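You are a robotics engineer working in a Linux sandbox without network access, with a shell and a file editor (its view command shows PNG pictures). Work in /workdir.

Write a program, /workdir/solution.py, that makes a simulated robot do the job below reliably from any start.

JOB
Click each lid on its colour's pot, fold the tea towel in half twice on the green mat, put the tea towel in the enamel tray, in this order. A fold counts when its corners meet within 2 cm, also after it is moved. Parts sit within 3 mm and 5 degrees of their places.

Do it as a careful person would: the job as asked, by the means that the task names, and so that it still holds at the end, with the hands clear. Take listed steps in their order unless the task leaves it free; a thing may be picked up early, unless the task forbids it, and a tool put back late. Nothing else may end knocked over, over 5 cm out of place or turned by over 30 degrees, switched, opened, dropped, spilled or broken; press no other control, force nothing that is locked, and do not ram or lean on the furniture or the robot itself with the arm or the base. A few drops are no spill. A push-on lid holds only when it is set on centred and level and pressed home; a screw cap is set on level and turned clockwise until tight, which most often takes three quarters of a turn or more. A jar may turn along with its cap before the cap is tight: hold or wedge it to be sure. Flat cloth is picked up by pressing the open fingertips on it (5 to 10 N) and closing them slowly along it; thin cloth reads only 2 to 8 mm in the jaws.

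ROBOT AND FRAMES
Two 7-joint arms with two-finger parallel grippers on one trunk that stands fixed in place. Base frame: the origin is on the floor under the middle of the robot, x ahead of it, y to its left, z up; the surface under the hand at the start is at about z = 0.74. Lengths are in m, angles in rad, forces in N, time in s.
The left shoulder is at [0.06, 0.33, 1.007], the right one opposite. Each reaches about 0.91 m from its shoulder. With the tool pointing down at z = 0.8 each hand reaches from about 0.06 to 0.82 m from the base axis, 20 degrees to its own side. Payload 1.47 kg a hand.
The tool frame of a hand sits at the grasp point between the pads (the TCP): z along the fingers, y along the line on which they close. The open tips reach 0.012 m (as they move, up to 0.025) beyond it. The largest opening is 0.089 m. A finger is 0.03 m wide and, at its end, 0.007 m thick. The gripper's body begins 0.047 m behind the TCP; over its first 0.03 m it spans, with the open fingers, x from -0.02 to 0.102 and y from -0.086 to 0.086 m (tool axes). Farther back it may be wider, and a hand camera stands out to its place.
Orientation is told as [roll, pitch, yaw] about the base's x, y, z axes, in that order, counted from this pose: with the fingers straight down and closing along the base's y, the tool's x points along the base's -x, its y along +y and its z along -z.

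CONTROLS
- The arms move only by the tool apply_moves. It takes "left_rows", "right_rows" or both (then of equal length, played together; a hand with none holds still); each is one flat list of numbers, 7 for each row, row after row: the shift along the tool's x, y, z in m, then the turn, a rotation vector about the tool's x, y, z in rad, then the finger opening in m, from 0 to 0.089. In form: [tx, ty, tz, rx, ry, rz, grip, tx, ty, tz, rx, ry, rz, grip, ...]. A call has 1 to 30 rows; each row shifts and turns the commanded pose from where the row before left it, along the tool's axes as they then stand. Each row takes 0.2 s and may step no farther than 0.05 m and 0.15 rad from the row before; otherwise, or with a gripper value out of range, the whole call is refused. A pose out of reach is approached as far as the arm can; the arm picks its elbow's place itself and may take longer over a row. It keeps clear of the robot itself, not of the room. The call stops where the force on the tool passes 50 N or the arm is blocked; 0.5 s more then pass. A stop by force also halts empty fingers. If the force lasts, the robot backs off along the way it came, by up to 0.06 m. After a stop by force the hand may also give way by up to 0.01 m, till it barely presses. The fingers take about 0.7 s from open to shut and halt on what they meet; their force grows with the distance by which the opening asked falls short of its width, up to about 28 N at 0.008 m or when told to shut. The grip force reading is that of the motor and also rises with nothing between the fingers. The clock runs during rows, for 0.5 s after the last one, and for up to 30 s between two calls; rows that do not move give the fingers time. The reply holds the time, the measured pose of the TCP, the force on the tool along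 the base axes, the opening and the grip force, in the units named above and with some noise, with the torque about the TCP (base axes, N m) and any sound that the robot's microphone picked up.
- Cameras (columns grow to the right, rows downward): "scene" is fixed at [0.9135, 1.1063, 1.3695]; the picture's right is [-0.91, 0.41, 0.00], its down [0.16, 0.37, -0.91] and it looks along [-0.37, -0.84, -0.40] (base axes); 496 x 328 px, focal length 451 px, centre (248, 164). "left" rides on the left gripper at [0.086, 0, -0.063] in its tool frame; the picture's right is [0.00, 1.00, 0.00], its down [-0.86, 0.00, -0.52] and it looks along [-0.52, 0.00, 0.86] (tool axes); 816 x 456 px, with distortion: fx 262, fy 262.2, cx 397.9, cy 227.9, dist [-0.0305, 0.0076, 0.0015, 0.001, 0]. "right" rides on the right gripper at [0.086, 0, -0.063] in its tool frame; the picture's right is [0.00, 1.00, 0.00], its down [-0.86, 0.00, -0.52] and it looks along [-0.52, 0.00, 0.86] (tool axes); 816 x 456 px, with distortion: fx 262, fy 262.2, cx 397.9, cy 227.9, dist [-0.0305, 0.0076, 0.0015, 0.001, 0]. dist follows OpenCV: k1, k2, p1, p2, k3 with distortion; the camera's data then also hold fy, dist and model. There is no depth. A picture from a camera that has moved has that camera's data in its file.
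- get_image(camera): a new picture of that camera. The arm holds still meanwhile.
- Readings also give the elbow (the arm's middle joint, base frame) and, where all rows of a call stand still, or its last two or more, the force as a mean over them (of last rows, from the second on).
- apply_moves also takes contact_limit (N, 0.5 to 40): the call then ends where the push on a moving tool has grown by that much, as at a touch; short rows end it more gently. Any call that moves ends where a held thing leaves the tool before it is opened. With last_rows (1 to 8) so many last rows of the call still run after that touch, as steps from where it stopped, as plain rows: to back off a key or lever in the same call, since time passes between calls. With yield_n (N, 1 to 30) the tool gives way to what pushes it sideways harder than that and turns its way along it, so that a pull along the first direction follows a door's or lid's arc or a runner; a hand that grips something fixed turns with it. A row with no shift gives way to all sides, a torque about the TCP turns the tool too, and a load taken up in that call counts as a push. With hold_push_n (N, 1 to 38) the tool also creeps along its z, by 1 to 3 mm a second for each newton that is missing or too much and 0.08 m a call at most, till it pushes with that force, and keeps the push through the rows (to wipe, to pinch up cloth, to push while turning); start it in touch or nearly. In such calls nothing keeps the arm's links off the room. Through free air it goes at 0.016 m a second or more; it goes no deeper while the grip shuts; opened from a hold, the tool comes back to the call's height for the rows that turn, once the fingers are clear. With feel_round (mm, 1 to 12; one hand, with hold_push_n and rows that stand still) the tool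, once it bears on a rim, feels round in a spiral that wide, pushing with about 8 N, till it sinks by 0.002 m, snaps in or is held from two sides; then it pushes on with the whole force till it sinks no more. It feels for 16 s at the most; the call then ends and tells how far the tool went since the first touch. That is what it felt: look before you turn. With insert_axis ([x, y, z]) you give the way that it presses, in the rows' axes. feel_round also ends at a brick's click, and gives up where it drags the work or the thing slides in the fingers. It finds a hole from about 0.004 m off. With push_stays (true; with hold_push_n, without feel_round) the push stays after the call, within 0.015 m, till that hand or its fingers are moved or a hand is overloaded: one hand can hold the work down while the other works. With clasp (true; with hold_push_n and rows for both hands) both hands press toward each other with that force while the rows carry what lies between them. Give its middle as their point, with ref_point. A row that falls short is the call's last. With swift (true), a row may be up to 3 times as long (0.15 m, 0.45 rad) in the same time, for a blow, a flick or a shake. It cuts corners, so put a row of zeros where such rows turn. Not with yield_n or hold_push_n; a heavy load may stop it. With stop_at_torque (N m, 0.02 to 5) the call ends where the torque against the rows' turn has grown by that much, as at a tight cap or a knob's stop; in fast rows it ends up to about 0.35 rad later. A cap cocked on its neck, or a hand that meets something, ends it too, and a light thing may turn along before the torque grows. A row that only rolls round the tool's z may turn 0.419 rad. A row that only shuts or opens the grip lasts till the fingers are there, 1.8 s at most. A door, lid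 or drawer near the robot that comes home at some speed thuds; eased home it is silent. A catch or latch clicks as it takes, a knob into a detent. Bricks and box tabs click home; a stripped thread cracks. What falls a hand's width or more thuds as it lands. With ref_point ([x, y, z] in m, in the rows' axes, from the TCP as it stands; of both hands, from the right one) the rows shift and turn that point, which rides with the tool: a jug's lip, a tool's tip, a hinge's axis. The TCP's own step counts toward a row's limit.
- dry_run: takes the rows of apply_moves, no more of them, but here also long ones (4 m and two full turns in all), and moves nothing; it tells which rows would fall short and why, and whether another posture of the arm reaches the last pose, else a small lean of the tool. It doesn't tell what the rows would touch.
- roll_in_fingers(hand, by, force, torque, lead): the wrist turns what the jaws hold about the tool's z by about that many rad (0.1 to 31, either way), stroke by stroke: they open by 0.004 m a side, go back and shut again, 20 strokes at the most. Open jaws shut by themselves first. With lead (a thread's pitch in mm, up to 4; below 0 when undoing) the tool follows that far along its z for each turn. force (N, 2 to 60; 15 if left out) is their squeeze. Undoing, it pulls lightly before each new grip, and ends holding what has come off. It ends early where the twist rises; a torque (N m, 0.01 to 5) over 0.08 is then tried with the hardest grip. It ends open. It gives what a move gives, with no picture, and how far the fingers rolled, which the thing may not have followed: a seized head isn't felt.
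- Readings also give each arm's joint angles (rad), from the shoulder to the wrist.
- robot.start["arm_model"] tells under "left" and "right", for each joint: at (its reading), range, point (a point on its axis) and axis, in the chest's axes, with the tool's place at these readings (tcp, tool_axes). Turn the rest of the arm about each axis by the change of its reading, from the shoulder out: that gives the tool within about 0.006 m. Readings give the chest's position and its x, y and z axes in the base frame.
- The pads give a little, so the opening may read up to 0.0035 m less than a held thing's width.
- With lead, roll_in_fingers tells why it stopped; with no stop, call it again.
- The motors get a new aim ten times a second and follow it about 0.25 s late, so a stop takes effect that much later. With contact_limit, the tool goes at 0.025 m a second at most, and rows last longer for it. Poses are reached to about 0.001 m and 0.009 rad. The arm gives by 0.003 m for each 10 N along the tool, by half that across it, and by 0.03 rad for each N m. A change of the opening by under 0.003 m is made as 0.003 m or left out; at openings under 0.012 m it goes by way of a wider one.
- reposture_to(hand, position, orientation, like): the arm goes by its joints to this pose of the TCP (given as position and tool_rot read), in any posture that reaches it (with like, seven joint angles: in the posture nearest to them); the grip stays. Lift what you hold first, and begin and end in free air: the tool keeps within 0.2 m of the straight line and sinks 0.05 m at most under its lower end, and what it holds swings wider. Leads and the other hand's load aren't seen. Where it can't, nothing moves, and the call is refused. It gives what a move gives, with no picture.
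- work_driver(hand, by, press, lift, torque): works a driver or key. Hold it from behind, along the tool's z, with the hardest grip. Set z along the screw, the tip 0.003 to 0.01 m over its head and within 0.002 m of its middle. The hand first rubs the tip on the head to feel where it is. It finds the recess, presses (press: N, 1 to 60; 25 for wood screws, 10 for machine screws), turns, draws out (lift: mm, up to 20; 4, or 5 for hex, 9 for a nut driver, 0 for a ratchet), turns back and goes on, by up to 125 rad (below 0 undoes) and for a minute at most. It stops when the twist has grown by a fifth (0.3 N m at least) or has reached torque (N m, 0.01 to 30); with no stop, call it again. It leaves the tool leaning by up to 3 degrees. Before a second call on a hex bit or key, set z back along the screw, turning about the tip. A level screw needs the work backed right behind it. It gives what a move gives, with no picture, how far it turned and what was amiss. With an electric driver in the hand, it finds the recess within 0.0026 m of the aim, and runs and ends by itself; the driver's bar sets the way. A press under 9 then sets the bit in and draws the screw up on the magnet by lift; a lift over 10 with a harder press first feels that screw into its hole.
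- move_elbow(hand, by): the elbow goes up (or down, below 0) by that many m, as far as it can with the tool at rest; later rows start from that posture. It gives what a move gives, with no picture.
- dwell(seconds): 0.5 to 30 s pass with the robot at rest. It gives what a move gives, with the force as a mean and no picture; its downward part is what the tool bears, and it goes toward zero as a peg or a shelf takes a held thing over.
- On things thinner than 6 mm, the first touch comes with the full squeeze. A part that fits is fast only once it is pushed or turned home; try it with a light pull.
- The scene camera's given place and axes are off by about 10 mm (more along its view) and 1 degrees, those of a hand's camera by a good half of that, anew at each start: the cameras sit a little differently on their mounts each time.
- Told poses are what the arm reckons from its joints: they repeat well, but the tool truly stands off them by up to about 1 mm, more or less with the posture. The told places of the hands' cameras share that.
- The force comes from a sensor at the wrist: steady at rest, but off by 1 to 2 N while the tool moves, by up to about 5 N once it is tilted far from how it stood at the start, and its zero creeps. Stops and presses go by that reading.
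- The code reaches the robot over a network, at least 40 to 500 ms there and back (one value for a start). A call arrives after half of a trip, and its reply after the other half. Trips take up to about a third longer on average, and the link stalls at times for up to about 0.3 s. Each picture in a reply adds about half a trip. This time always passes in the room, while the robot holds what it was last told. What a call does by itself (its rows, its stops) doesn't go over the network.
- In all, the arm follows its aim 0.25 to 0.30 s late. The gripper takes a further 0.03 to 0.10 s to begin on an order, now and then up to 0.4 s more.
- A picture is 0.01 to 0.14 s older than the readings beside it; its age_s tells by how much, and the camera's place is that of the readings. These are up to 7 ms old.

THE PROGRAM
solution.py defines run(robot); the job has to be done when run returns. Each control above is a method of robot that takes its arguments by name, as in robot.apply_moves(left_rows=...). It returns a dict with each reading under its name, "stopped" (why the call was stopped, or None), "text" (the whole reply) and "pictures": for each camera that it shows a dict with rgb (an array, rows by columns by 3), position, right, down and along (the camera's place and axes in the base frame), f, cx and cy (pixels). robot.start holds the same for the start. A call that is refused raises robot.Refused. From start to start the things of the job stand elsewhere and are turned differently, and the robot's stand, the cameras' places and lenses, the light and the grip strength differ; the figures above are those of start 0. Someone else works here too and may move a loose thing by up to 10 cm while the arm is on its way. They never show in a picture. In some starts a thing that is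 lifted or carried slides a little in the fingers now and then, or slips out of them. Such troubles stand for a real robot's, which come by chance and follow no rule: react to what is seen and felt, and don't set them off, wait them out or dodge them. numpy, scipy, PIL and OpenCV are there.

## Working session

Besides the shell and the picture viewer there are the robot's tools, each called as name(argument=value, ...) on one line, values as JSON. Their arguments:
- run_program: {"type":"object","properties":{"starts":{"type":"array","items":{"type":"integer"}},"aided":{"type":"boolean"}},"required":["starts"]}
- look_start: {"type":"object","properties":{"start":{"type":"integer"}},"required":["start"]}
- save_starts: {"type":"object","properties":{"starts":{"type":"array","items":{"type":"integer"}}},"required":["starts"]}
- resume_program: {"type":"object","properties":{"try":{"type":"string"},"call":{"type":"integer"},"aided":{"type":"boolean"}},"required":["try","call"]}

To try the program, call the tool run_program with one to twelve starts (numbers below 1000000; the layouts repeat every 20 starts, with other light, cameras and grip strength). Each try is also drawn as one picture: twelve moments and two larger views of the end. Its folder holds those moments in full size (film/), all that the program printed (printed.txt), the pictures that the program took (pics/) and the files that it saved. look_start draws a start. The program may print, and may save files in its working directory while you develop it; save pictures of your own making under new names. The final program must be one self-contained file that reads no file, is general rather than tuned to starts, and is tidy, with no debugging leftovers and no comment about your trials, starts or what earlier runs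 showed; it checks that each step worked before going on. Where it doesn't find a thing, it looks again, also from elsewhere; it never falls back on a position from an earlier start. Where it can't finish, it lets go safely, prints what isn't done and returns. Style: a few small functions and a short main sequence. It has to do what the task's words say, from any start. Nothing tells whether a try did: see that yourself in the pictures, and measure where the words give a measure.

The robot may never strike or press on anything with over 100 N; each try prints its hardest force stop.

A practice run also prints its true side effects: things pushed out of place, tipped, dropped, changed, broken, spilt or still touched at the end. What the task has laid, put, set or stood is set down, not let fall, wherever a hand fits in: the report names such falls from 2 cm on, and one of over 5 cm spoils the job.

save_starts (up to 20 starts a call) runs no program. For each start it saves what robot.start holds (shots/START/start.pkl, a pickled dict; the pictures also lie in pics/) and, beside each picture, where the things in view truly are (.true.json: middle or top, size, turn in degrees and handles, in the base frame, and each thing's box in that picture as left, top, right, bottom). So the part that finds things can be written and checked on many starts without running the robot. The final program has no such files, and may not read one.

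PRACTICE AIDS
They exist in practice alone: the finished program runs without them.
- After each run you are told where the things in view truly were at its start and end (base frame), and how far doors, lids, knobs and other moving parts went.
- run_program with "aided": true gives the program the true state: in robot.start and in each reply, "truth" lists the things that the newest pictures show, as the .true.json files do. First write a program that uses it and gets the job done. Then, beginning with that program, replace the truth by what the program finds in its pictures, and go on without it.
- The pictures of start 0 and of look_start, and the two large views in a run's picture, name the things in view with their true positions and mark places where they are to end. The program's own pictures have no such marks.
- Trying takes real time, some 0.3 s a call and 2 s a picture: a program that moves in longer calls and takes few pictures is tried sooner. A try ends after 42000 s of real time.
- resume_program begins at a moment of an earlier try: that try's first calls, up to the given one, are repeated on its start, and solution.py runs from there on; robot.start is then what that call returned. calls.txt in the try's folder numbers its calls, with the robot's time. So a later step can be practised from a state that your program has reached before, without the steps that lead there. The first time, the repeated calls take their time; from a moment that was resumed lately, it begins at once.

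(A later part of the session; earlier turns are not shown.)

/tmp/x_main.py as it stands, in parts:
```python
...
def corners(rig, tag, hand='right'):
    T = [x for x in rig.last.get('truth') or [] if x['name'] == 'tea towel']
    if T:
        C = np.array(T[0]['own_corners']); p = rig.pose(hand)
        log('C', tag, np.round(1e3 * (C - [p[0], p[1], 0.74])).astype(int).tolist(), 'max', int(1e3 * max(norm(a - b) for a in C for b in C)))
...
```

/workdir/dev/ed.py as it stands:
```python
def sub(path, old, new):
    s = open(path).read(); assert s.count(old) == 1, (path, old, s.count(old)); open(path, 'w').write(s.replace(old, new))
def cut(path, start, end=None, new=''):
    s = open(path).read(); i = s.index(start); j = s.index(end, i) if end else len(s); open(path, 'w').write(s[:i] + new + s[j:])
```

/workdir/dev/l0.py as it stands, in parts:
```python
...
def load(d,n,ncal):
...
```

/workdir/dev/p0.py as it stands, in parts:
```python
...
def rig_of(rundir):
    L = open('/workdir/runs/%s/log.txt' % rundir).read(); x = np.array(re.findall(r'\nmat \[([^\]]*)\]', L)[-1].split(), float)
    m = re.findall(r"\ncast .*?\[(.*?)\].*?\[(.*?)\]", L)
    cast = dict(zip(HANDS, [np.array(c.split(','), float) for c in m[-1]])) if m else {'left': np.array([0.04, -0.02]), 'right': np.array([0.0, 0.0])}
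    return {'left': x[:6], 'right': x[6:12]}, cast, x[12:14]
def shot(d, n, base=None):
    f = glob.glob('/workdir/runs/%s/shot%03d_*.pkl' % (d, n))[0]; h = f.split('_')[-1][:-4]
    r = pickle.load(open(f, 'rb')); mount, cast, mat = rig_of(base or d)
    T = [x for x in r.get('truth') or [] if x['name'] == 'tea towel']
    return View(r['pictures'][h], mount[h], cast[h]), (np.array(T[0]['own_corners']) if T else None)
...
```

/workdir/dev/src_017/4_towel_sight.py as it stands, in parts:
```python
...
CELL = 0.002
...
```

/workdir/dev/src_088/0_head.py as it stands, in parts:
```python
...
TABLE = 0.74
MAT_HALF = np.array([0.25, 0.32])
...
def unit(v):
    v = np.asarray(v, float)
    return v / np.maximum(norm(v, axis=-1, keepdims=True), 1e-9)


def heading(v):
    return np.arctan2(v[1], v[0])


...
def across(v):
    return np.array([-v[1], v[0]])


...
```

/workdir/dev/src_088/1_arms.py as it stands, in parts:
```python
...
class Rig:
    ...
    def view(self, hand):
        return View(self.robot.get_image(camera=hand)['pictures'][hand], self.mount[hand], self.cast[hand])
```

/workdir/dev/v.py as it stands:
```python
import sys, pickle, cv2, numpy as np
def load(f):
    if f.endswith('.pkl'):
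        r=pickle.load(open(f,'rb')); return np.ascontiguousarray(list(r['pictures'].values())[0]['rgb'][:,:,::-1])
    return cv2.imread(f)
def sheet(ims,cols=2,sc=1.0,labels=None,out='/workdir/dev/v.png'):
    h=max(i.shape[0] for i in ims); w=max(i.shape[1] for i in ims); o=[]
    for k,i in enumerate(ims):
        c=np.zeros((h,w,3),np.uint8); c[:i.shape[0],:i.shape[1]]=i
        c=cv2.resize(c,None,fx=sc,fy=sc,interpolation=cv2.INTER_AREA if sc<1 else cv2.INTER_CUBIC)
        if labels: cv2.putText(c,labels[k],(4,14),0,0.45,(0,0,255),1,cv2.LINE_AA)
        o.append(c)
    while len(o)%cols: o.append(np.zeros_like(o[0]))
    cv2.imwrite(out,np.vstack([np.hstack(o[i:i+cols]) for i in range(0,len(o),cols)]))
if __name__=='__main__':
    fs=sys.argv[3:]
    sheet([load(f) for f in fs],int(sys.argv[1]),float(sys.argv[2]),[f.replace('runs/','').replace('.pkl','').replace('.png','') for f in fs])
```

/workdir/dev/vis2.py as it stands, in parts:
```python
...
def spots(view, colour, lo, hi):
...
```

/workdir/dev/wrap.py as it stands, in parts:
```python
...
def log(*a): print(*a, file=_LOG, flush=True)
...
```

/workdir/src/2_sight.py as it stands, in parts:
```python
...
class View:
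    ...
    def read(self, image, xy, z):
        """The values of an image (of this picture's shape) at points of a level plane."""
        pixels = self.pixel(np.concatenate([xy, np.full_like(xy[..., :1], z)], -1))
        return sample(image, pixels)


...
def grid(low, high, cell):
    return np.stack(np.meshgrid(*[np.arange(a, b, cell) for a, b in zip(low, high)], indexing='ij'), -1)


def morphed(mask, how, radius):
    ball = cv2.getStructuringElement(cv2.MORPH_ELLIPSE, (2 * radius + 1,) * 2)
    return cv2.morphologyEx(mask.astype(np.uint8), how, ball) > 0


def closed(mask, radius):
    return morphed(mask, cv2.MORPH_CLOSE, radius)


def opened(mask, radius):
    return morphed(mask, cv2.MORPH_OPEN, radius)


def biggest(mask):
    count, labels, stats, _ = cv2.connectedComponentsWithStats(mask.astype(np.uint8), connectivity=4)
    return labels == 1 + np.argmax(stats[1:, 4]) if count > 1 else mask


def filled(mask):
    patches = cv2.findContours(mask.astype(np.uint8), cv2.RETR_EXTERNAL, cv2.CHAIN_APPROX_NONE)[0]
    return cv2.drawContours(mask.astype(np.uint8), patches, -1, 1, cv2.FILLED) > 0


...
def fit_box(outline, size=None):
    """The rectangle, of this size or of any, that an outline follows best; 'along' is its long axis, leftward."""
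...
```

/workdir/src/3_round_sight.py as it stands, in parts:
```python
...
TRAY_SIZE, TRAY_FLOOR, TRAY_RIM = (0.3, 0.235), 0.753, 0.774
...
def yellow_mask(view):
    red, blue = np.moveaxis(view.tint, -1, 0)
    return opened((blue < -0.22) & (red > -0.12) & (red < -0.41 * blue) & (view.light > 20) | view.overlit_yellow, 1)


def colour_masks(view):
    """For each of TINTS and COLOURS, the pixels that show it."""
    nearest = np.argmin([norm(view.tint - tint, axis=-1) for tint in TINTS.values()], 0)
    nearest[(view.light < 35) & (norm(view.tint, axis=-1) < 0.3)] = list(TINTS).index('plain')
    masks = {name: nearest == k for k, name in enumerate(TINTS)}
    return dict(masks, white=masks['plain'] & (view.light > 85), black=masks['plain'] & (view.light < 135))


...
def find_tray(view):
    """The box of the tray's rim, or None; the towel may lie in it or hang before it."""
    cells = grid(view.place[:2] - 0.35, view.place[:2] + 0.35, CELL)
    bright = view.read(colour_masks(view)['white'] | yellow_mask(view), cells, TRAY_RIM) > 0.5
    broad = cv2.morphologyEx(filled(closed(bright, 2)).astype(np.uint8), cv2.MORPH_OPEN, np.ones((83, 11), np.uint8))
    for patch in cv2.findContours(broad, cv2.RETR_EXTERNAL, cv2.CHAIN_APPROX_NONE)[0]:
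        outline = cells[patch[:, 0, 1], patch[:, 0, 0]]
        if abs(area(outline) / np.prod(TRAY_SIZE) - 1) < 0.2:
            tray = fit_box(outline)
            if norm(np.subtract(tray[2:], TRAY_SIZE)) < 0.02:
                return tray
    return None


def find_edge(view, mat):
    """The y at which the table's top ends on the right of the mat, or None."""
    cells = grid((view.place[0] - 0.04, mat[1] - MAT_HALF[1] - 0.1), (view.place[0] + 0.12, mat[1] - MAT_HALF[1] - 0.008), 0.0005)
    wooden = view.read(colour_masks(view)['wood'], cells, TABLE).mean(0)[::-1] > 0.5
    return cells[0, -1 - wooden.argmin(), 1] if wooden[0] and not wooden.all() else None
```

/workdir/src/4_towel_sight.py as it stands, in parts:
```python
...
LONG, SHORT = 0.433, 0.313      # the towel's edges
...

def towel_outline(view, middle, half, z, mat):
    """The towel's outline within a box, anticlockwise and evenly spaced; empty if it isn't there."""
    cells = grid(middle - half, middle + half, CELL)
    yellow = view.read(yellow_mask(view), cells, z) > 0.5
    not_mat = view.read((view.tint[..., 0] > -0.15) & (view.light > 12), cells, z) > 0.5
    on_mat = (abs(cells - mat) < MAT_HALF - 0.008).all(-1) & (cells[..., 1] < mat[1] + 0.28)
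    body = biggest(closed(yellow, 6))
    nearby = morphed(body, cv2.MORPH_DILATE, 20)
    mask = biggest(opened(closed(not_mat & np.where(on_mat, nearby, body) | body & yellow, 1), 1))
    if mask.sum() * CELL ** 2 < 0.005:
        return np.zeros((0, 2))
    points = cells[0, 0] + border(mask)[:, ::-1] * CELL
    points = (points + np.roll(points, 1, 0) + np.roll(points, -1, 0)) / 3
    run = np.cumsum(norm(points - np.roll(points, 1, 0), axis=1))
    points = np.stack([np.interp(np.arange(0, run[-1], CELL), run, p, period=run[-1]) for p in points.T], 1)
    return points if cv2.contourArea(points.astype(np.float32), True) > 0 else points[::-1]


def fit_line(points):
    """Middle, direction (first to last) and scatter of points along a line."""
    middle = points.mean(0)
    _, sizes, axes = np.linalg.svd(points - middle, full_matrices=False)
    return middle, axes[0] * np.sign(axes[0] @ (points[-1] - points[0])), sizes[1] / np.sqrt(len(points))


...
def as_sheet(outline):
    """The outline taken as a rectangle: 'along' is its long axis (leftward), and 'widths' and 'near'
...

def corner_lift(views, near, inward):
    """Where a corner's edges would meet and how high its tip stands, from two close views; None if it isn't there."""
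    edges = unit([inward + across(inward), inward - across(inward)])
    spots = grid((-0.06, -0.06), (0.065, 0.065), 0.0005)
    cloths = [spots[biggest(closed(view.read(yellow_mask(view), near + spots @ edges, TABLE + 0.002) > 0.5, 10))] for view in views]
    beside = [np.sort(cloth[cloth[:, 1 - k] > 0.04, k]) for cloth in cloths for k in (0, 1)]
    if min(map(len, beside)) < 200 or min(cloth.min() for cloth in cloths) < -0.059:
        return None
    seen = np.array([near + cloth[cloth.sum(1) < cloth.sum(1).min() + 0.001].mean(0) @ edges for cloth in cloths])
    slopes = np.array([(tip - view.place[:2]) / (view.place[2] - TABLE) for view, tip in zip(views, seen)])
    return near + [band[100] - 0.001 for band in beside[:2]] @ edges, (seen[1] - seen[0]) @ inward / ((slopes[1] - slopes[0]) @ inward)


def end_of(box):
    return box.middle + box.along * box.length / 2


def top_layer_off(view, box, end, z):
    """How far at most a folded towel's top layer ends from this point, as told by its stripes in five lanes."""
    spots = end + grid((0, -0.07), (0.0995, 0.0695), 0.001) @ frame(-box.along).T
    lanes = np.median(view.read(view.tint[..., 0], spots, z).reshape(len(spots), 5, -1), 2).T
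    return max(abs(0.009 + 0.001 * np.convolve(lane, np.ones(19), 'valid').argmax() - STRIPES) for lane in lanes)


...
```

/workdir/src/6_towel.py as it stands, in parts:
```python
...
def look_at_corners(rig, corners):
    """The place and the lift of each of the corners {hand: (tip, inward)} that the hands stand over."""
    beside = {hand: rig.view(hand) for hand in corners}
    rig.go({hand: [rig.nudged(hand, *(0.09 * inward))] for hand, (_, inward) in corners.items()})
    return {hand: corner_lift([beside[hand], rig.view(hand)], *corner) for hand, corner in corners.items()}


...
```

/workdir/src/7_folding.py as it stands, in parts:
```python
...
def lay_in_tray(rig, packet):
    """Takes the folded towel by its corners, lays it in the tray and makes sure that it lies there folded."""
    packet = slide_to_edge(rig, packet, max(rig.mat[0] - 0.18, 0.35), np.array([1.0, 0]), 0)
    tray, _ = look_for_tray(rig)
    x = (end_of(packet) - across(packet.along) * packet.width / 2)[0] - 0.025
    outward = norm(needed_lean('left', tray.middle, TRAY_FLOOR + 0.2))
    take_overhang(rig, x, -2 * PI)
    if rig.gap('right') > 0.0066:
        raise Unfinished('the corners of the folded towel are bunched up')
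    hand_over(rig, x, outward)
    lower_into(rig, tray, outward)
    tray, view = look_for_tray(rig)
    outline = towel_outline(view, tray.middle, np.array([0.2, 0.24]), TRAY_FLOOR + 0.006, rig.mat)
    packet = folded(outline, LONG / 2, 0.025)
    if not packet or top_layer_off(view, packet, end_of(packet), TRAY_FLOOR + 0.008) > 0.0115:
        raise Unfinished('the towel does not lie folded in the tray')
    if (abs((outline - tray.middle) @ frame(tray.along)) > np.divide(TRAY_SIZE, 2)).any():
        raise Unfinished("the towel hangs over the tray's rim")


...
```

View /workdir/dev/v.png

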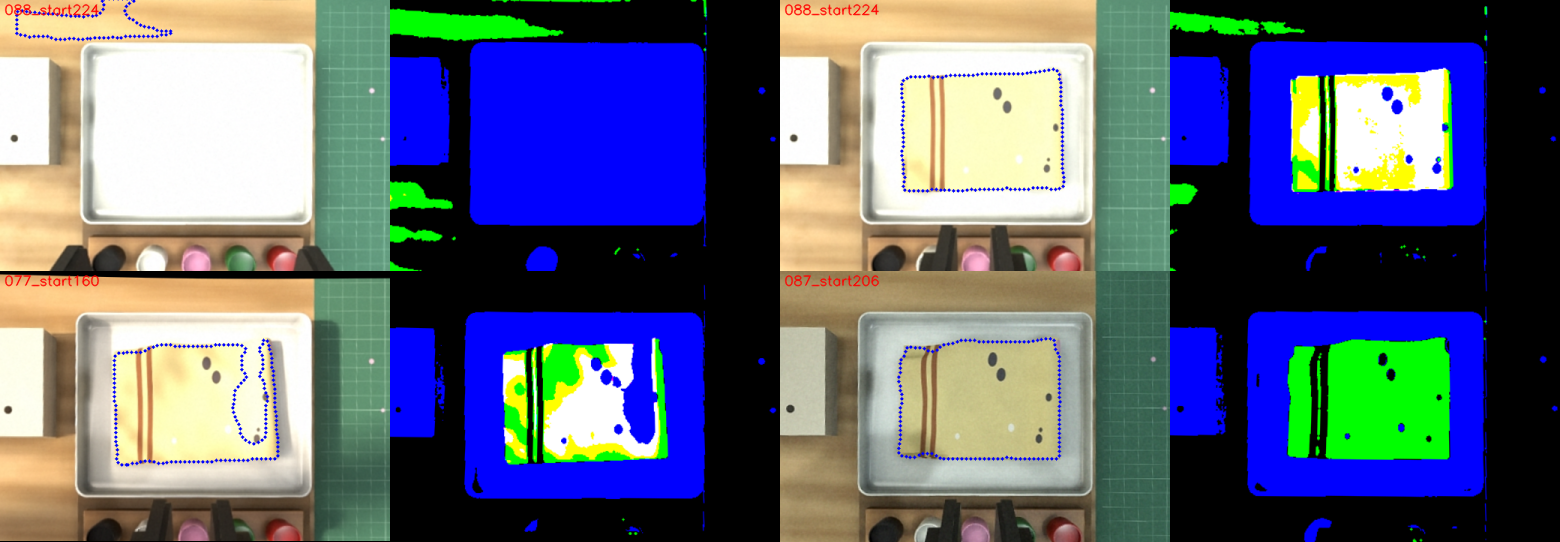

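```bash
cd /workdir; cat > /tmp/e.py <<'E'
import sys; sys.path.insert(0,'/workdir/dev')
from ed import sub, cut
f='src/3_round_sight.py'
sub(f,"or None; the towel may lie in it or hang before it.","or None.")
sub(f,"    bright = view.read(colour_masks(view)['white'] | yellow_mask(view), cells, TRAY_RIM) > 0.5\n","    white = filled(closed(view.read(colour_masks(view)['white'], cells, TRAY_RIM) > 0.5, 2))\n")
sub(f,"filled(closed(bright, 2)).astype(np.uint8), cv2.MORPH_OPEN, np.ones((83, 11), np.uint8))","white.astype(np.uint8), cv2.MORPH_OPEN, np.ones((83, 11), np.uint8))     # without the drying rack")
f='src/4_towel_sight.py'
sub(f,"def towel_outline(view, middle, half, z, mat):\n    \"\"\"The towel's outline within a box, anticlockwise and evenly spaced; empty if it isn't there.\"\"\"",
'''def evenly(points):
    """A polygon as evenly spaced points, anticlockwise."""
    run = np.cumsum(norm(points - np.roll(points, 1, 0), axis=1))
    points = np.stack([np.interp(np.arange(0, run[-1], CELL), run, p, period=run[-1]) for p in points.T], 1)
    return points if cv2.contourArea(points.astype(np.float32), True) > 0 else points[::-1]


def hull(outline):
    return evenly(cv2.convexHull(outline.astype(np.float32))[:, 0]) if len(outline) else outline


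def towel_outline(view, middle, half, z, mat):
    """The towel's outline within a box; empty if it isn't there."""''')
cut(f,"    points = (points + np.roll(points, 1, 0) + np.roll","def fit_line","    return evenly((points + np.roll(points, 1, 0) + np.roll(points, -1, 0)) / 3)\n\n\n")
f='src/7_folding.py'
sub(f,"    outline = towel_outline(view, tray.middle, np.array([0.2, 0.24]), TRAY_FLOOR + 0.006, rig.mat)\n","    outline = hull(towel_outline(view, tray.middle, np.array([0.2, 0.24]), TRAY_FLOOR + 0.006, rig.mat))\n")
E
python3 /tmp/e.py; cat > /tmp/a.py <<'E'
exec(open('/workdir/dev/p0.py').read())
for dd in sorted(glob.glob('/workdir/runs/07[67]_*')+glob.glob('/workdir/runs/08[378]_*')):
    d=dd.split('/')[-1]; L=open(dd+'/log.txt').read().split('\n'); s=''
    for i,l in enumerate(L):
        if l.startswith('< find_tray'):
            n=int(re.search(r'shot(\d+)',[x for x in L[:i] if 'shot' in x][-1]).group(1)); v,C=shot(d,n); mat=rig_of(d)[2]; tray=find_tray(v)
            r=pickle.load(open(glob.glob(dd+'/shot%03d*'%n)[0],'rb')); t=[x for x in r['truth'] if x['name']=='enamel tray' and 'top' in x][0]
            if tray is None: s+=' NONE'; continue
            s+=' [%s %.1f %s]'%(((tray.middle-t['top'][:2])*1e3).round().astype(int), np.degrees(heading(tray.along))-180-t.get('turn',t.get('yaw',-90)),np.round(np.array(tray[2:])*1e3).astype(int))
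            if C is not None and C[:,1].mean()>mat[1]+0.3:
                o=hull(towel_outline(v, tray.middle, np.array([0.2, 0.24]), TRAY_FLOOR + 0.006, mat)); b=fit_box(o)
                s+=' box %d %d w %d off %d true %d'%(b.length*1e3,b.width*1e3,abs(as_sheet(o).widths-SHORT/2).max()*1e3,1e3*top_layer_off(v,b,end_of(b),TRAY_FLOOR+0.008),1e3*max(norm(a-b) for a in C for b in C))
    if s: print(d,s)
E
python3 /tmp/a.py
```

```text
076_start141  [[ 1  1] -0.0 [ 300  234]] NONE [[ 1  1] -0.1 [ 298  232]] box 212 159 w 3 off 11 true 19
076_start142  [[-2 -3] -0.4 [ 298  235]] NONE [[-1 -5] -0.5 [ 301  237]] box 217 163 w 7 off 15 true 29
076_start143  [[ 0 -2] -0.0 [ 298  234]] NONE [[ 0 -1] -0.0 [ 296  233]] box 212 160 w 4 off 6 true 20
076_start145  [[-2  2] 0.2 [ 300  234]] NONE [[-2  1] 0.3 [ 300  235]] box 216 150 w 18 off 17 true 39
076_start147  [[-3 -1] 0.1 [ 296  232]] NONE [[-1  0] 0.1 [ 298  234]] box 212 160 w 5 off 12 true 22
076_start148  [[-2  0] 0.1 [ 298  233]] NONE [[-2 -1] 0.2 [ 298  233]] box 212 157 w 8 off 8 true 24
076_start151  [[-1 -1] 0.0 [ 296  232]] NONE [[-2 -3] 0.2 [ 300  234]] box 216 154 w 12 off 16 true 30
076_start154  [[-2  1] 0.4 [ 300  234]] NONE [[-2  1] 0.2 [ 301  234]] box 214 152 w 15 off 16 true 32
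076_start157  [[ 1  1] -0.0 [ 298  234]] NONE [[ 0  1] -0.2 [ 300  235]] box 219 152 w 24 off 19 true 30
077_start160  [[-1  1] -0.0 [ 300  234]] NONE [[-2  1] -0.0 [ 300  234]] box 214 158 w 3 off 5 true 10
077_start161  [[ 1 -1] 0.0 [ 298  234]] NONE [[ 1 -3] 0.1 [ 302  234]] box 207 153 w 21 off 6 true 21
077_start162  [[-2 -2] 0.0 [ 298  232]] NONE [[-1 -3] 0.1 [ 296  232]] box 214 164 w 9 off 14 true 25
077_start163  [[-2  0] 0.1 [ 302  233]] NONE [[-2  0] 0.0 [ 302  234]] box 206 160 w 9 off 12 true 15
077_start165  [[ 0  0] 0.0 [ 300  234]] NONE [[ 0  0] 0.1 [ 300  234]] box 214 160 w 5 off 9 true 20
077_start166  [[-1  0] 0.1 [ 302  236]] NONE [[-2  1] 0.1 [ 302  234]] box 216 142 w 24 off 6 true 11
077_start169  [[ 0  1] 0.1 [ 300  235]] NONE [[ 0  1] 0.0 [ 300  234]] box 219 156 w 6 off 52 true 38
077_start171  [[ 1 -1] -0.1 [ 296  230]] NONE [[ 0 -2] -0.0 [ 294  230]] box 213 157 w 2 off 8 true 24
077_start174  [[ 0 -2] 0.0 [ 296  230]] NONE [[ 1 -4] 0.0 [ 298  232]] box 213 149 w 42 off 2 true 7
077_start177  [[ 4  0] 0.0 [ 300  234]] NONE [[ 4  0] 0.1 [ 300  235]] box 217 161 w 6 off 9 true 11
077_start178  [[ 0  0] 0.1 [ 300  234]] NONE [[ 0  1] -0.0 [ 298  234]] box 215 158 w 3 off 8 true 11
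083_start180  [[-1  0] 0.1 [ 298  233]] NONE [[-1  0] 0.1 [ 296  234]] box 212 157 w 2 off 8 true 21
083_start183  [[-3  1] 0.1 [ 298  233]] NONE [[-2  2] 0.1 [ 298  233]] box 210 159 w 5 off 47 true 16
083_start186  [[-1 -2] 0.2 [ 300  235]] NONE [[-2 -1] 0.0 [ 298  234]] box 212 157 w 3 off 8 true 10
083_start194  [[-1  1] 0.0 [ 298  234]] NONE [[-2  2] -0.0 [ 298  232]] box 212 158 w 3 off 5 true 15
083_start197  [[ 0 -2] 0.0 [ 296  232]] NONE [[-1 -1] 0.1 [ 296  232]] box 221 163 w 41 off 30 true 28
087_start200  [[-2  0] 0.2 [ 298  235]] [[-2  0] 0.0 [ 300  234]] box 215 158 w 3 off 5 true 10
087_start201  [[ 0 -2] 0.0 [ 298  234]] [[ 0 -2] 0.2 [ 298  233]] box 215 157 w 3 off 3 true 12
087_start202  [[-1  0] 0.0 [ 298  234]] [[-1  1] -0.0 [ 298  234]] box 216 159 w 4 off 8 true 16
087_start203  [[ 1 -2] 0.0 [ 296  232]] [[ 1 -2] 0.1 [ 296  233]] box 214 156 w 3 off 8 true 18
087_start205  [[ 2  0] -0.0 [ 298  234]] [[ 2  0] -0.0 [ 300  234]] box 215 158 w 5 off 6 true 14
087_start206  [[ 0 -2] 0.0 [ 296  232]] [[ 0 -3] 0.0 [ 298  232]] box 214 158 w 8 off 5 true 10
087_start207  [[ 1 -1] -0.1 [ 296  233]] [[ 1 -1] -0.0 [ 298  232]] box 217 158 w 3 off 4 true 15
087_start211  [[ 0  1] -0.0 [ 300  236]] [[ 0  1] -0.0 [ 300  234]] box 216 157 w 5 off 44 true 11 [[ 0  1] 0.0 [ 300  235]] [[ 0 -2] -0.0 [ 304  236]] box 216 161 w 5 off 7 true 24
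087_start214  [[ 0  2] 0.0 [ 300  234]] [[ 0 -3] -0.2 [ 300  235]] box 216 158 w 3 off 5 true 12
087_start217  [[-1  0] 0.1 [ 300  234]] [[-1 -1] 0.0 [ 300  234]] box 216 156 w 3 off 4 true 12
088_start224  [[ 1 -2] 0.0 [ 294  230]] [[ 1 -2] -0.0 [ 294  232]] box 214 157 w 4 off 12 true 13
088_start228  [[ 0 -2] -0.0 [ 292  230]] [[-1 -2] -0.0 [ 294  230]] box 214 157 w 1 off 8 true 15
088_start229  [[-2 -1] -0.1 [ 296  232]] [[-1 -2] 0.0 [ 296  232]] box 211 157 w 3 off 6 true 12
088_start230  [[ 2 -2] -0.2 [ 300  235]] [[ 1 -1] -0.0 [ 300  234]] box 214 159 w 4 off 10 true 9
088_start231  [[ 0 -2] -0.1 [ 300  234]] [[ 0 -2] -0.0 [ 300  234]] box 215 158 w 3 off 10 true 13
088_start232  [[ 0  2] -0.0 [ 298  234]] [[ 1  2] 0.0 [ 298  233]] box 215 157 w 2 off 9 true 10
088_start233  [[-1  0] 0.0 [ 296  232]] [[-1  0] 0.1 [ 298  232]] box 216 158 w 3 off 8 true 11
088_start234  [[-1 -1] 0.2 [ 296  232]] [[ 0 -8] 0.1 [ 302  235]] box 216 161 w 6 off 7 true 16
088_start235  [[-2 -1] -0.2 [ 302  237]] [[-2 -1] -0.0 [ 302  236]] box 217 158 w 7 off 11 true 15
088_start236  [[ 0 -3] 0.0 [ 294  234]] [[ 0 -3] -0.1 [ 294  234]] [[-1 -3] -1.0 [ 292  232]]
088_start238  [[-3 -1] -0.0 [ 300  234]] [[-2 -1] 0.0 [ 300  234]] box 216 157 w 3 off 7 true 11 [[-3 -1] 0.0 [ 300  234]] [[-2 -2] 0.1 [ 300  233]] box 214 157 w 1 off 9 true 33
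088_start239  [[-1  2] -0.4 [ 298  234]] [[-1  0] -0.3 [ 300  235]] box 214 158 w 5 off 7 true 11
```

```bash
cd /workdir; cat > /tmp/b.py <<'E'
exec(open('/workdir/dev/p0.py').read())
for dd in sorted(glob.glob('/workdir/runs/088_*')):
    d=dd.split('/')[-1]; L=open(dd+'/log.txt').read().split('\n'); s=''
    for i,l in enumerate(L):
        if l.startswith('> corner_lift'):
            near,inward=map(np.array,eval(l.split('),',1)[1])); old=eval(L[i+1][14:])
            h=re.search(r'shot\d+_(\w+)',L[i-1]).group(1); ns=[int(re.search(r'shot(\d+)',x).group(1)) for x in L[:i] if re.search(r'shot\d+_'+h,x)][-2:]
            (a,_),(b,C)=shot(d,ns[0]),shot(d,ns[1]); r=corner_lift([a,b],near,inward); k=np.argmin(norm(C[:,:2]-near,axis=1))
            s+=' %s:%s/%d'%(h[0],'None' if r is None else '%d(%d)'%(round(r[1]*1e3),1e3*norm(r[0]-old[0])),round((C[k,2]-0.74)*1e3))
    print(d,s)
E
python3 /tmp/b.py
```

```text
088_start224  l:None/1 r:None/1 l:None/12 r:None/1
088_start228  l:None/1 r:0(0)/1 l:None/13 r:None/1
088_start229  l:None/5 r:None/1 l:None/3 l:None/1 r:None/5
088_start230  l:None/1 r:None/1 r:None/1 l:0(1)/1 r:None/2
088_start231  l:None/1 r:None/1 l:None/6 r:None/1
088_start232  l:None/1 r:0(1)/1 l:None/1 l:None/22 r:-1(47)/1 l:None/14 l:None/7
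088_start233  l:None/3 r:None/1 l:None/6 r:None/4
088_start234  l:None/1 r:None/1 l:None/2 r:None/1 l:None/3 l:None/6
088_start235  l:None/2 r:0(0)/1 l:None/2 l:None/2 l:None/3 l:None/7 r:None/7 r:None/6
088_start236  l:None/1 r:None/7 r:None/8 r:None/7 r:None/7 r:None/7 l:None/1 r:None/2 l:None/1 l:None/1 l:None/1 l:None/19 r:None/1 l:None/1 l:None/1 l:None/12 l:None/1 r:None/8 r:None/7 r:None/7 r:None/7 l:None/1 r:None/20 r:None/15 r:None/7 l:None/2 r:None/4 r:None/4 r:None/4 r:None/4 r:None/4 l:None/1 r:None/1
088_start238  l:None/1 r:None/1 l:None/6 r:None/5 l:None/1 r:None/1 l:None/1 r:None/25 r:None/14 r:None/11 r:None/10 r:None/10
088_start239  l:None/1 r:None/1 l:None/2 r:None/1
```

```bash
cd /workdir; cat > /tmp/c.py <<'E'
exec(open('/workdir/dev/p0.py').read())
d='088_start239'; L=open('/workdir/runs/%s/log.txt'%d).read().split('\n'); ims=[]
for i,l in enumerate(L):
    if l.startswith('> corner_lift'):
        near,inward=map(np.array,eval(l.split('),',1)[1]))
        h=re.search(r'shot\d+_(\w+)',L[i-1]).group(1); ns=[int(re.search(r'shot(\d+)',x).group(1)) for x in L[:i] if re.search(r'shot\d+_'+h,x)][-2:]
        edges = unit([inward + across(inward), inward - across(inward)]); spots = grid((-0.06, -0.06), (0.065, 0.065), 0.0005)
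        for n in ns:
            v=shot(d,n)[0]; im=v.read(v.rgb,near+spots@edges,TABLE+0.002)[...,::-1].astype(np.uint8).copy()
            m=biggest(closed(v.read(yellow_mask(v), near + spots @ edges, TABLE + 0.002) > 0.5, 10)); im[m,0]=255; ims.append(im); print(spots[m].min(0))
sheet(ims,4,1.0)
E
python3 /tmp/c.py
```

```text
[-0.02 -0.01]
[-0.06 -0.01]
[-0.01 -0.01]
[-0.01 -0.06]
[-0. -0.]
[-0.06 -0.  ]
[-0.01 -0.01]
[-0.01 -0.06]
```

View /workdir/dev/v.png

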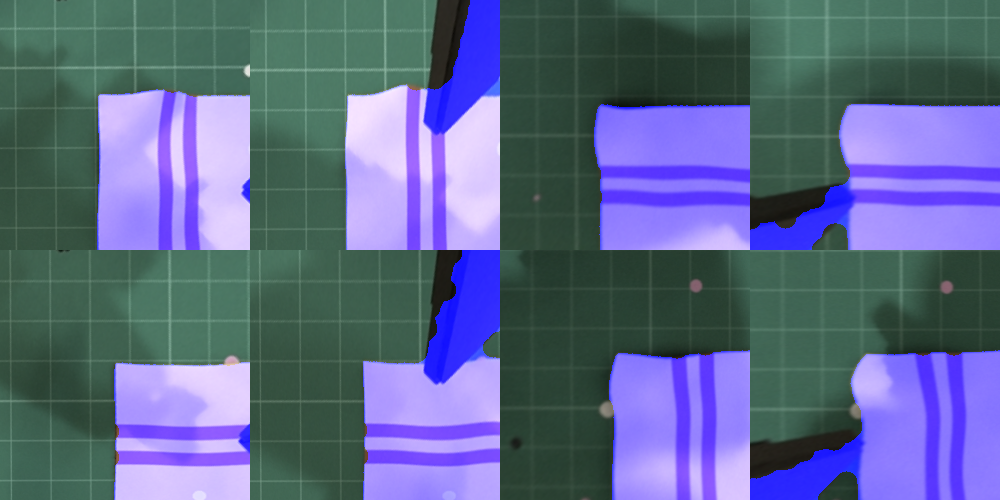

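```bash
cd /workdir; cat > /tmp/e.py <<'E'
import sys; sys.path.insert(0,'/workdir/dev')
from ed import sub, cut
f='src/4_towel_sight.py'
cut(f,'def corner_lift','def end_of','''def corner_lift(views, near, inward):
    """Where a corner's edges would meet and how high its tip stands, from two close views; None if it isn't there."""
    edges = unit([inward + across(inward), inward - across(inward)])
    spots = grid((-0.06, -0.06), (0.065, 0.065), 0.0005)
    cloths, seen, slopes = [], [], []
    for view in views:
        yellow = yellow_mask(view) & (view.light > 0.25 * np.percentile(view.light, 90))
        cloth = spots[biggest(closed(view.read(yellow, near + spots @ edges, TABLE + 0.002) > 0.5, 10))]
        if np.sum(cloth.min(1) < 0.03) < 2000 or cloth.sum(1).min() < -0.11:
            return None
        cloths.append(cloth)
        seen.append(near + cloth[cloth.sum(1) < cloth.sum(1).min() + 0.001].mean(0) @ edges)
        slopes.append((seen[-1] - view.place[:2]) / (view.place[2] - TABLE))
    place = near + [np.sort(cloths[0][cloths[0][:, 1 - k] > 0.04, k])[:100].max(initial=-0.06) - 0.001 for k in (0, 1)] @ edges
    return place, (seen[1] - seen[0]) @ inward / ((slopes[1] - slopes[0]) @ inward)


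''')
sub('src/6_towel.py',"for hand, (_, inward) in corners.items()})\n    return {hand: corner_lift","for hand, (_, inward) in corners.items()}, grip=0.02)\n    return {hand: corner_lift")
sub('src/7_folding.py',"> 0.0115:","> 0.013:")
E
python3 /tmp/e.py; python3 /tmp/b.py
```

```text
088_start224  l:-5(0)/1 r:0(0)/1 l:6(0)/12 r:-1(0)/1
088_start228  l:-4(0)/1 r:0(0)/1 l:7(0)/13 r:-1(0)/1
088_start229  l:16(0)/5 r:-2(0)/1 l:7(0)/3 l:-2(0)/1 r:2(0)/5
088_start230  l:0(0)/1 r:9(0)/1 r:4(8)/1 l:0(2)/1 r:-28(18)/2
088_start231  l:-1(0)/1 r:0(0)/1 l:3(0)/6 r:1(2)/1
088_start232  l:10(0)/1 r:0(1)/1 l:3(13)/1 l:-22(53)/22 r:None/1 l:10(0)/14 l:4(0)/7
088_start233  l:1(0)/3 r:4(0)/1 l:4(0)/6 r:3(0)/4
088_start234  l:-4(1)/1 r:-2(0)/1 l:-1(0)/2 r:0(1)/1 l:40(0)/3 l:-11(0)/6
088_start235  l:6(1)/2 r:0(0)/1 l:6(0)/2 l:6(0)/2 l:7(2)/3 l:-65(58)/7 r:None/7 r:6(0)/6
088_start236  l:0(1)/1 r:9(1)/7 r:11(0)/8 r:9(0)/7 r:9(0)/7 r:8(0)/7 l:6(0)/1 r:4(0)/2 l:10(0)/1 l:6(1)/1 l:9(26)/1 l:None/19 r:None/1 l:10(0)/1 l:2(0)/1 l:10(0)/12 l:0(0)/1 r:10(1)/8 r:9(0)/7 r:9(1)/7 r:8(1)/7 l:None/1 r:6(16)/20 r:18(0)/15 r:8(0)/7 l:0(0)/2 r:7(0)/4 r:6(1)/4 r:6(0)/4 r:6(0)/4 r:6(0)/4 l:0(0)/1 r:4(0)/1
088_start238  l:-1(0)/1 r:1(0)/1 l:6(0)/6 r:4(0)/5 l:-2(1)/1 r:0(0)/1 l:-1(0)/1 r:23(0)/25 r:13(0)/14 r:9(0)/11 r:8(0)/10 r:8(0)/10
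088_start239  l:0(0)/1 r:1(0)/1 l:2(0)/2 r:0(0)/1
```

```bash
cd /workdir; cat > /tmp/c.py <<'E'
exec(open('/workdir/dev/p0.py').read())
ims=[];labs=[]
for d,ks in (('088_start229',(0,)),('088_start230',(1,4)),('088_start232',(0,)),('088_start234',(4,5)),('088_start235',(0,)),('088_start236',(8,13)),('088_start224',(0,)),('088_start236',(1,27))):
    L=open('/workdir/runs/%s/log.txt'%d).read().split('\n'); I=[i for i,l in enumerate(L) if l.startswith('> corner_lift')]
    for k in ks:
        i=I[k]; l=L[i]
        near,inward=map(np.array,eval(l.split('),',1)[1]))
        h=re.search(r'shot\d+_(\w+)',L[i-1]).group(1); ns=[int(re.search(r'shot(\d+)',x).group(1)) for x in L[:i] if re.search(r'shot\d+_'+h,x)][-2:]
        edges = unit([inward + across(inward), inward - across(inward)]); spots = grid((-0.06, -0.06), (0.065, 0.065), 0.0005)
        r=corner_lift([shot(d,n)[0] for n in ns],near,inward)
        for n in ns:
            v,C=shot(d,n); im=v.read(v.rgb,near+spots@edges,TABLE+0.002)[...,::-1].astype(np.uint8).copy()
            yellow = yellow_mask(v) & (v.light > 0.25 * np.percentile(v.light, 90))
            m=biggest(closed(v.read(yellow, near + spots @ edges, TABLE + 0.002) > 0.5, 10)); im[m&~morphed(m,cv2.MORPH_ERODE,1)]=(255,0,0)
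            c=C[np.argmin(norm(C[:,:2]-near,axis=1))]; q=(edges@(c[:2]-near)+0.06)/0.0005; cv2.circle(im,(int(q[1]),int(q[0])),2,(0,0,255),-1)
            ims.append(im); labs.append('%s %d/%d'%(d[-3:],r[1]*1e3,round((c[2]-0.74)*1e3)))
sheet(ims,6,1.0,labs)
E
python3 /tmp/c.py
```

```text
(no output)
```

View /workdir/dev/v.png

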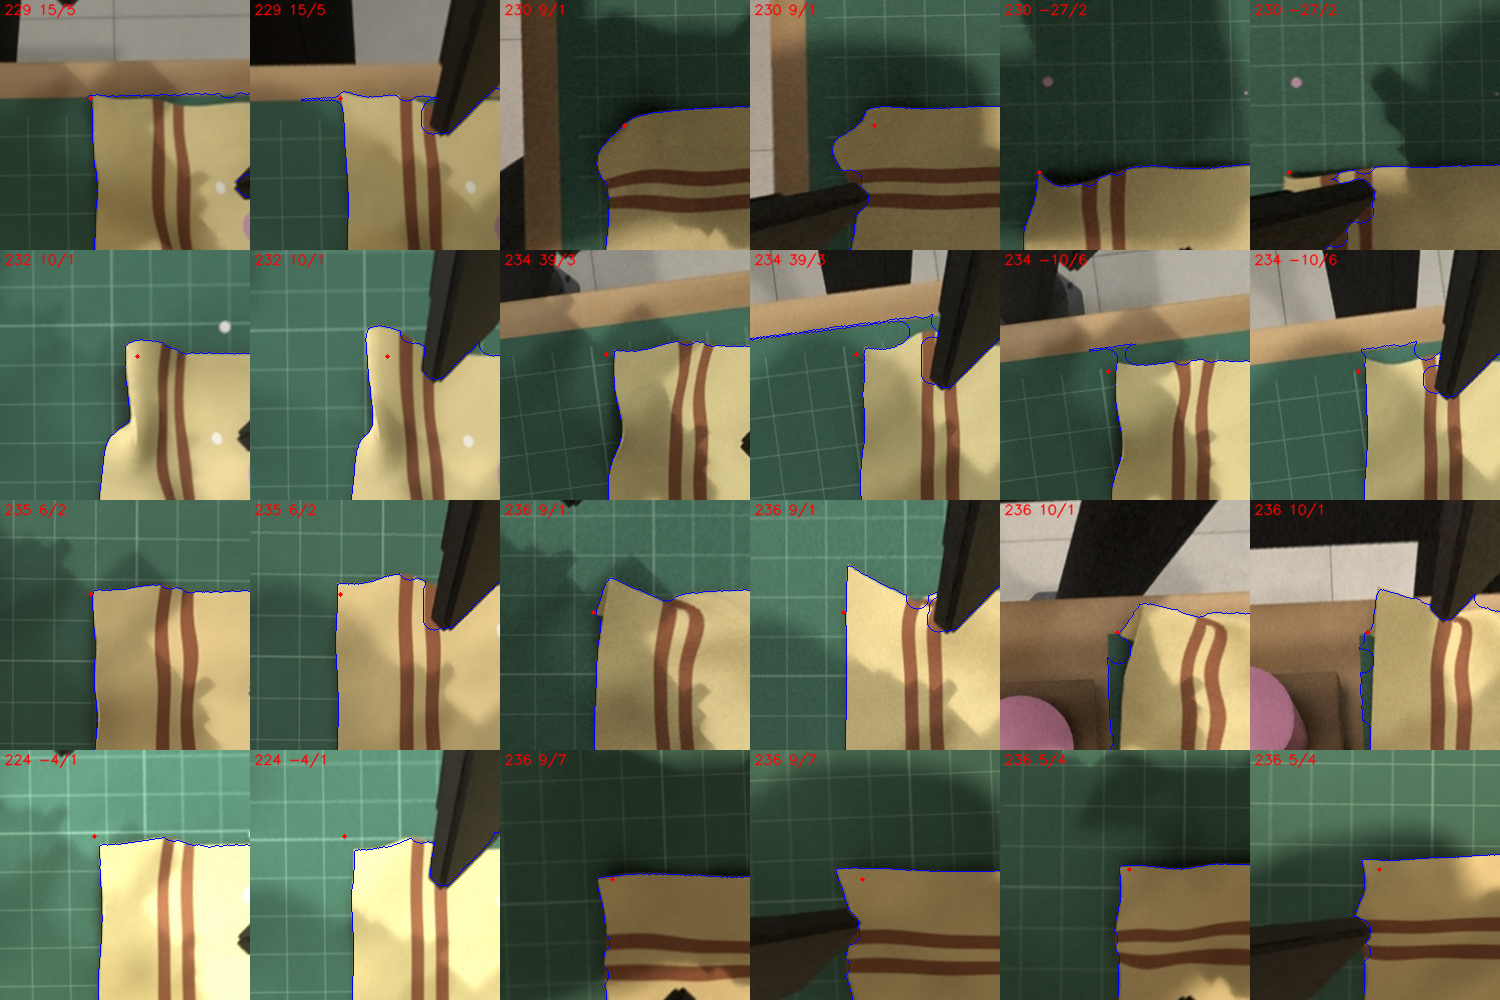

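```bash
cd /workdir; cat > /tmp/e.py <<'E'
import sys; sys.path.insert(0,'/workdir/dev')
from ed import sub, cut
f='src/4_towel_sight.py'
cut(f,'def corner_lift','def end_of','''def mat_level(views, around):
    """The height at which two close views show the mat's grid lines in the same places."""
    cells = grid(around - 0.07, around + 0.07, 0.001)
    lines = [cv2.morphologyEx(np.log(view.light + 4), cv2.MORPH_TOPHAT, np.ones((7, 7))).clip(0, 0.3)
             * morphed(closed(view.mat, 3), cv2.MORPH_ERODE, 5) for view in views]
    return max(TABLE + np.arange(-0.008, 0.0081, 0.0005),
               key=lambda z: np.sum(views[0].read(lines[0], cells, z) * views[1].read(lines[1], cells, z)))


def corner_lift(views, near, inward, mat):
    """Where a corner's edges would meet and how high its tip stands, from two close views; None if it isn't there."""
    edges, z = unit([inward + across(inward), inward - across(inward)]), mat_level(views, near) + 0.001
    spots = grid((-0.06, -0.06), (0.065, 0.065), 0.0005)
    on_mat = (abs(near + spots @ edges - mat) < MAT_HALF - 0.004).all(-1)
    cloths, seen, slopes = [], [], []
    for view in views:
        yellow = view.read(yellow_mask(view) & (view.light > 0.25 * np.percentile(view.light, 90)), near + spots @ edges, z)
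        cloth = spots[biggest(closed(opened(on_mat & (yellow > 0.5), 2), 16))]
        if np.sum(cloth.min(1) < 0.03) < 2000 or cloth.sum(1).min() < -0.11:
            return None
        cloths.append(cloth)
        seen.append(near + cloth[cloth.sum(1) < cloth.sum(1).min() + 0.001].mean(0) @ edges)
        slopes.append((seen[-1] - view.place[:2]) / (view.place[2] - z))
    place = near + [np.sort(cloths[0][cloths[0][:, 1 - k] > 0.04, k])[:100].max(initial=-0.06) - 0.001 for k in (0, 1)] @ edges
    return place, (seen[1] - seen[0]) @ inward / ((slopes[1] - slopes[0]) @ inward)


''')
sub('src/6_towel.py',"rig.view(hand)], *corner)","rig.view(hand)], *corner, rig.mat)")
E
python3 /tmp/e.py; sed -i 's/corner_lift(\[a,b\],near,inward);/corner_lift([a,b],near,inward,rig_of(d)[2]); s+=" z%.1f"%((mat_level([a,b],near)-TABLE)*1e3);/' /tmp/b.py; time python3 /tmp/b.py
```

```text
088_start224  z-3.0 l:-1(2)/1 z0.0 r:0(0)/1 z-3.5 l:10(3)/12 z0.0 r:0(0)/1
088_start228  z-0.5 l:-2(1)/1 z1.0 r:0(0)/1 z-4.0 l:12(3)/13 z8.0 r:-8(5)/1
088_start229  z-1.0 l:1(3)/5 z-0.5 r:0(1)/1 z-2.0 l:0(4)/3 z0.0 l:-1(1)/1 z0.0 r:3(1)/5
088_start230  z0.0 l:1(0)/1 z1.5 r:9(0)/1 z1.5 r:3(10)/1 z-1.0 l:2(3)/1 z2.0 r:0(17)/2
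088_start231  z-0.5 l:1(1)/1 z1.5 r:0(0)/1 z0.0 l:4(0)/6 z1.0 r:1(2)/1
088_start232  z-1.5 l:13(2)/1 z1.0 r:0(1)/1 z-1.0 l:5(14)/1 z-2.0 l:-20(55)/22 z0.5 r:None/1 z-1.0 l:12(1)/14 z-1.0 l:6(1)/7
088_start233  z0.0 l:2(1)/3 z0.5 r:4(0)/1 z0.5 l:5(0)/6 z1.5 r:2(0)/4
088_start234  z1.0 l:4(1)/1 z-0.5 r:0(1)/1 z-1.5 l:1(0)/2 z-0.5 r:1(2)/1 z0.5 l:2(1)/3 z-1.0 l:3(1)/6
088_start235  z6.0 l:1(3)/2 z1.0 r:1(0)/1 z6.0 l:1(3)/2 z5.5 l:1(2)/2 z-2.5 l:11(4)/3 z5.5 l:-68(52)/7 z1.0 r:None/7 z1.0 r:6(0)/6
088_start236  z0.5 l:0(1)/1 z3.0 r:7(1)/7 z-8.0 r:19(7)/8 z-8.0 r:17(7)/7 z-8.0 r:18(8)/7 z-8.0 r:17(8)/7 z1.0 l:6(0)/1 z-8.0 r:13(7)/2 z0.0 l:11(1)/1 z0.5 l:6(1)/1 z-8.0 l:1(16)/1 z0.0 l:None/19 z-8.0 r:None/1 z-8.0 l:8(15)/1 z-8.0 l:0(27)/1 z0.0 l:3(19)/12 z0.0 l:1(1)/1 z3.0 r:8(1)/8 z6.0 r:5(3)/7 z-8.0 r:18(7)/7 z-8.0 r:20(8)/7 z1.0 l:None/1 z-8.0 r:12(29)/20 z-8.0 r:26(9)/15 z-8.0 r:16(6)/7 z0.0 l:1(1)/2 z-8.0 r:16(7)/4 z-8.0 r:15(7)/4 z-8.0 r:15(7)/4 z-8.0 r:16(6)/4 z-8.0 r:15(6)/4 z0.0 l:1(1)/1 z-8.0 r:13(7)/1
088_start238  z0.0 l:0(0)/1 z1.0 r:1(0)/1 z0.5 l:5(0)/6 z1.0 r:5(0)/5 z0.5 l:-1(1)/1 z1.0 r:1(0)/1 z-1.5 l:1(2)/1 z1.0 r:23(0)/25 z1.0 r:12(0)/14 z1.0 r:9(0)/11 z1.0 r:8(0)/10 z1.0 r:8(0)/10
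088_start239  z1.5 l:0(0)/1 z1.0 r:1(0)/1 z2.0 l:1(0)/2 z1.0 r:0(0)/1
real	0m21.061s
user	0m18.836s
sys	0m0.659s
```

```bash
cd /workdir; cat > /tmp/c.py <<'E'
exec(open('/workdir/dev/p0.py').read())
ims=[];labs=[]
for d,ks in (('088_start228',(3,)),('088_start235',(4,)),('088_start236',(2,27))):
    L=open('/workdir/runs/%s/log.txt'%d).read().split('\n'); I=[i for i,l in enumerate(L) if l.startswith('> corner_lift')]
    for k in ks:
        i=I[k]; l=L[i]
        near,inward=map(np.array,eval(l.split('),',1)[1]))
        h=re.search(r'shot\d+_(\w+)',L[i-1]).group(1); ns=[int(re.search(r'shot(\d+)',x).group(1)) for x in L[:i] if re.search(r'shot\d+_'+h,x)][-2:]
        cells = grid(near - 0.07, near + 0.07, 0.0005)
        for n in ns:
            view,C=shot(d,n); ims.append(view.read(view.rgb,cells,TABLE)[...,::-1].astype(np.uint8).copy())
            m=cv2.morphologyEx(np.log(view.light + 4), cv2.MORPH_TOPHAT, np.ones((7, 7))).clip(0, 0.3)* morphed(closed(view.mat, 3), cv2.MORPH_ERODE, 5)
            ims.append(np.repeat((view.read(m,cells,TABLE)*800).astype(np.uint8)[...,None],3,2))
sheet(ims,4,1.0)
E
python3 /tmp/c.py
```

```text
(no output)
```

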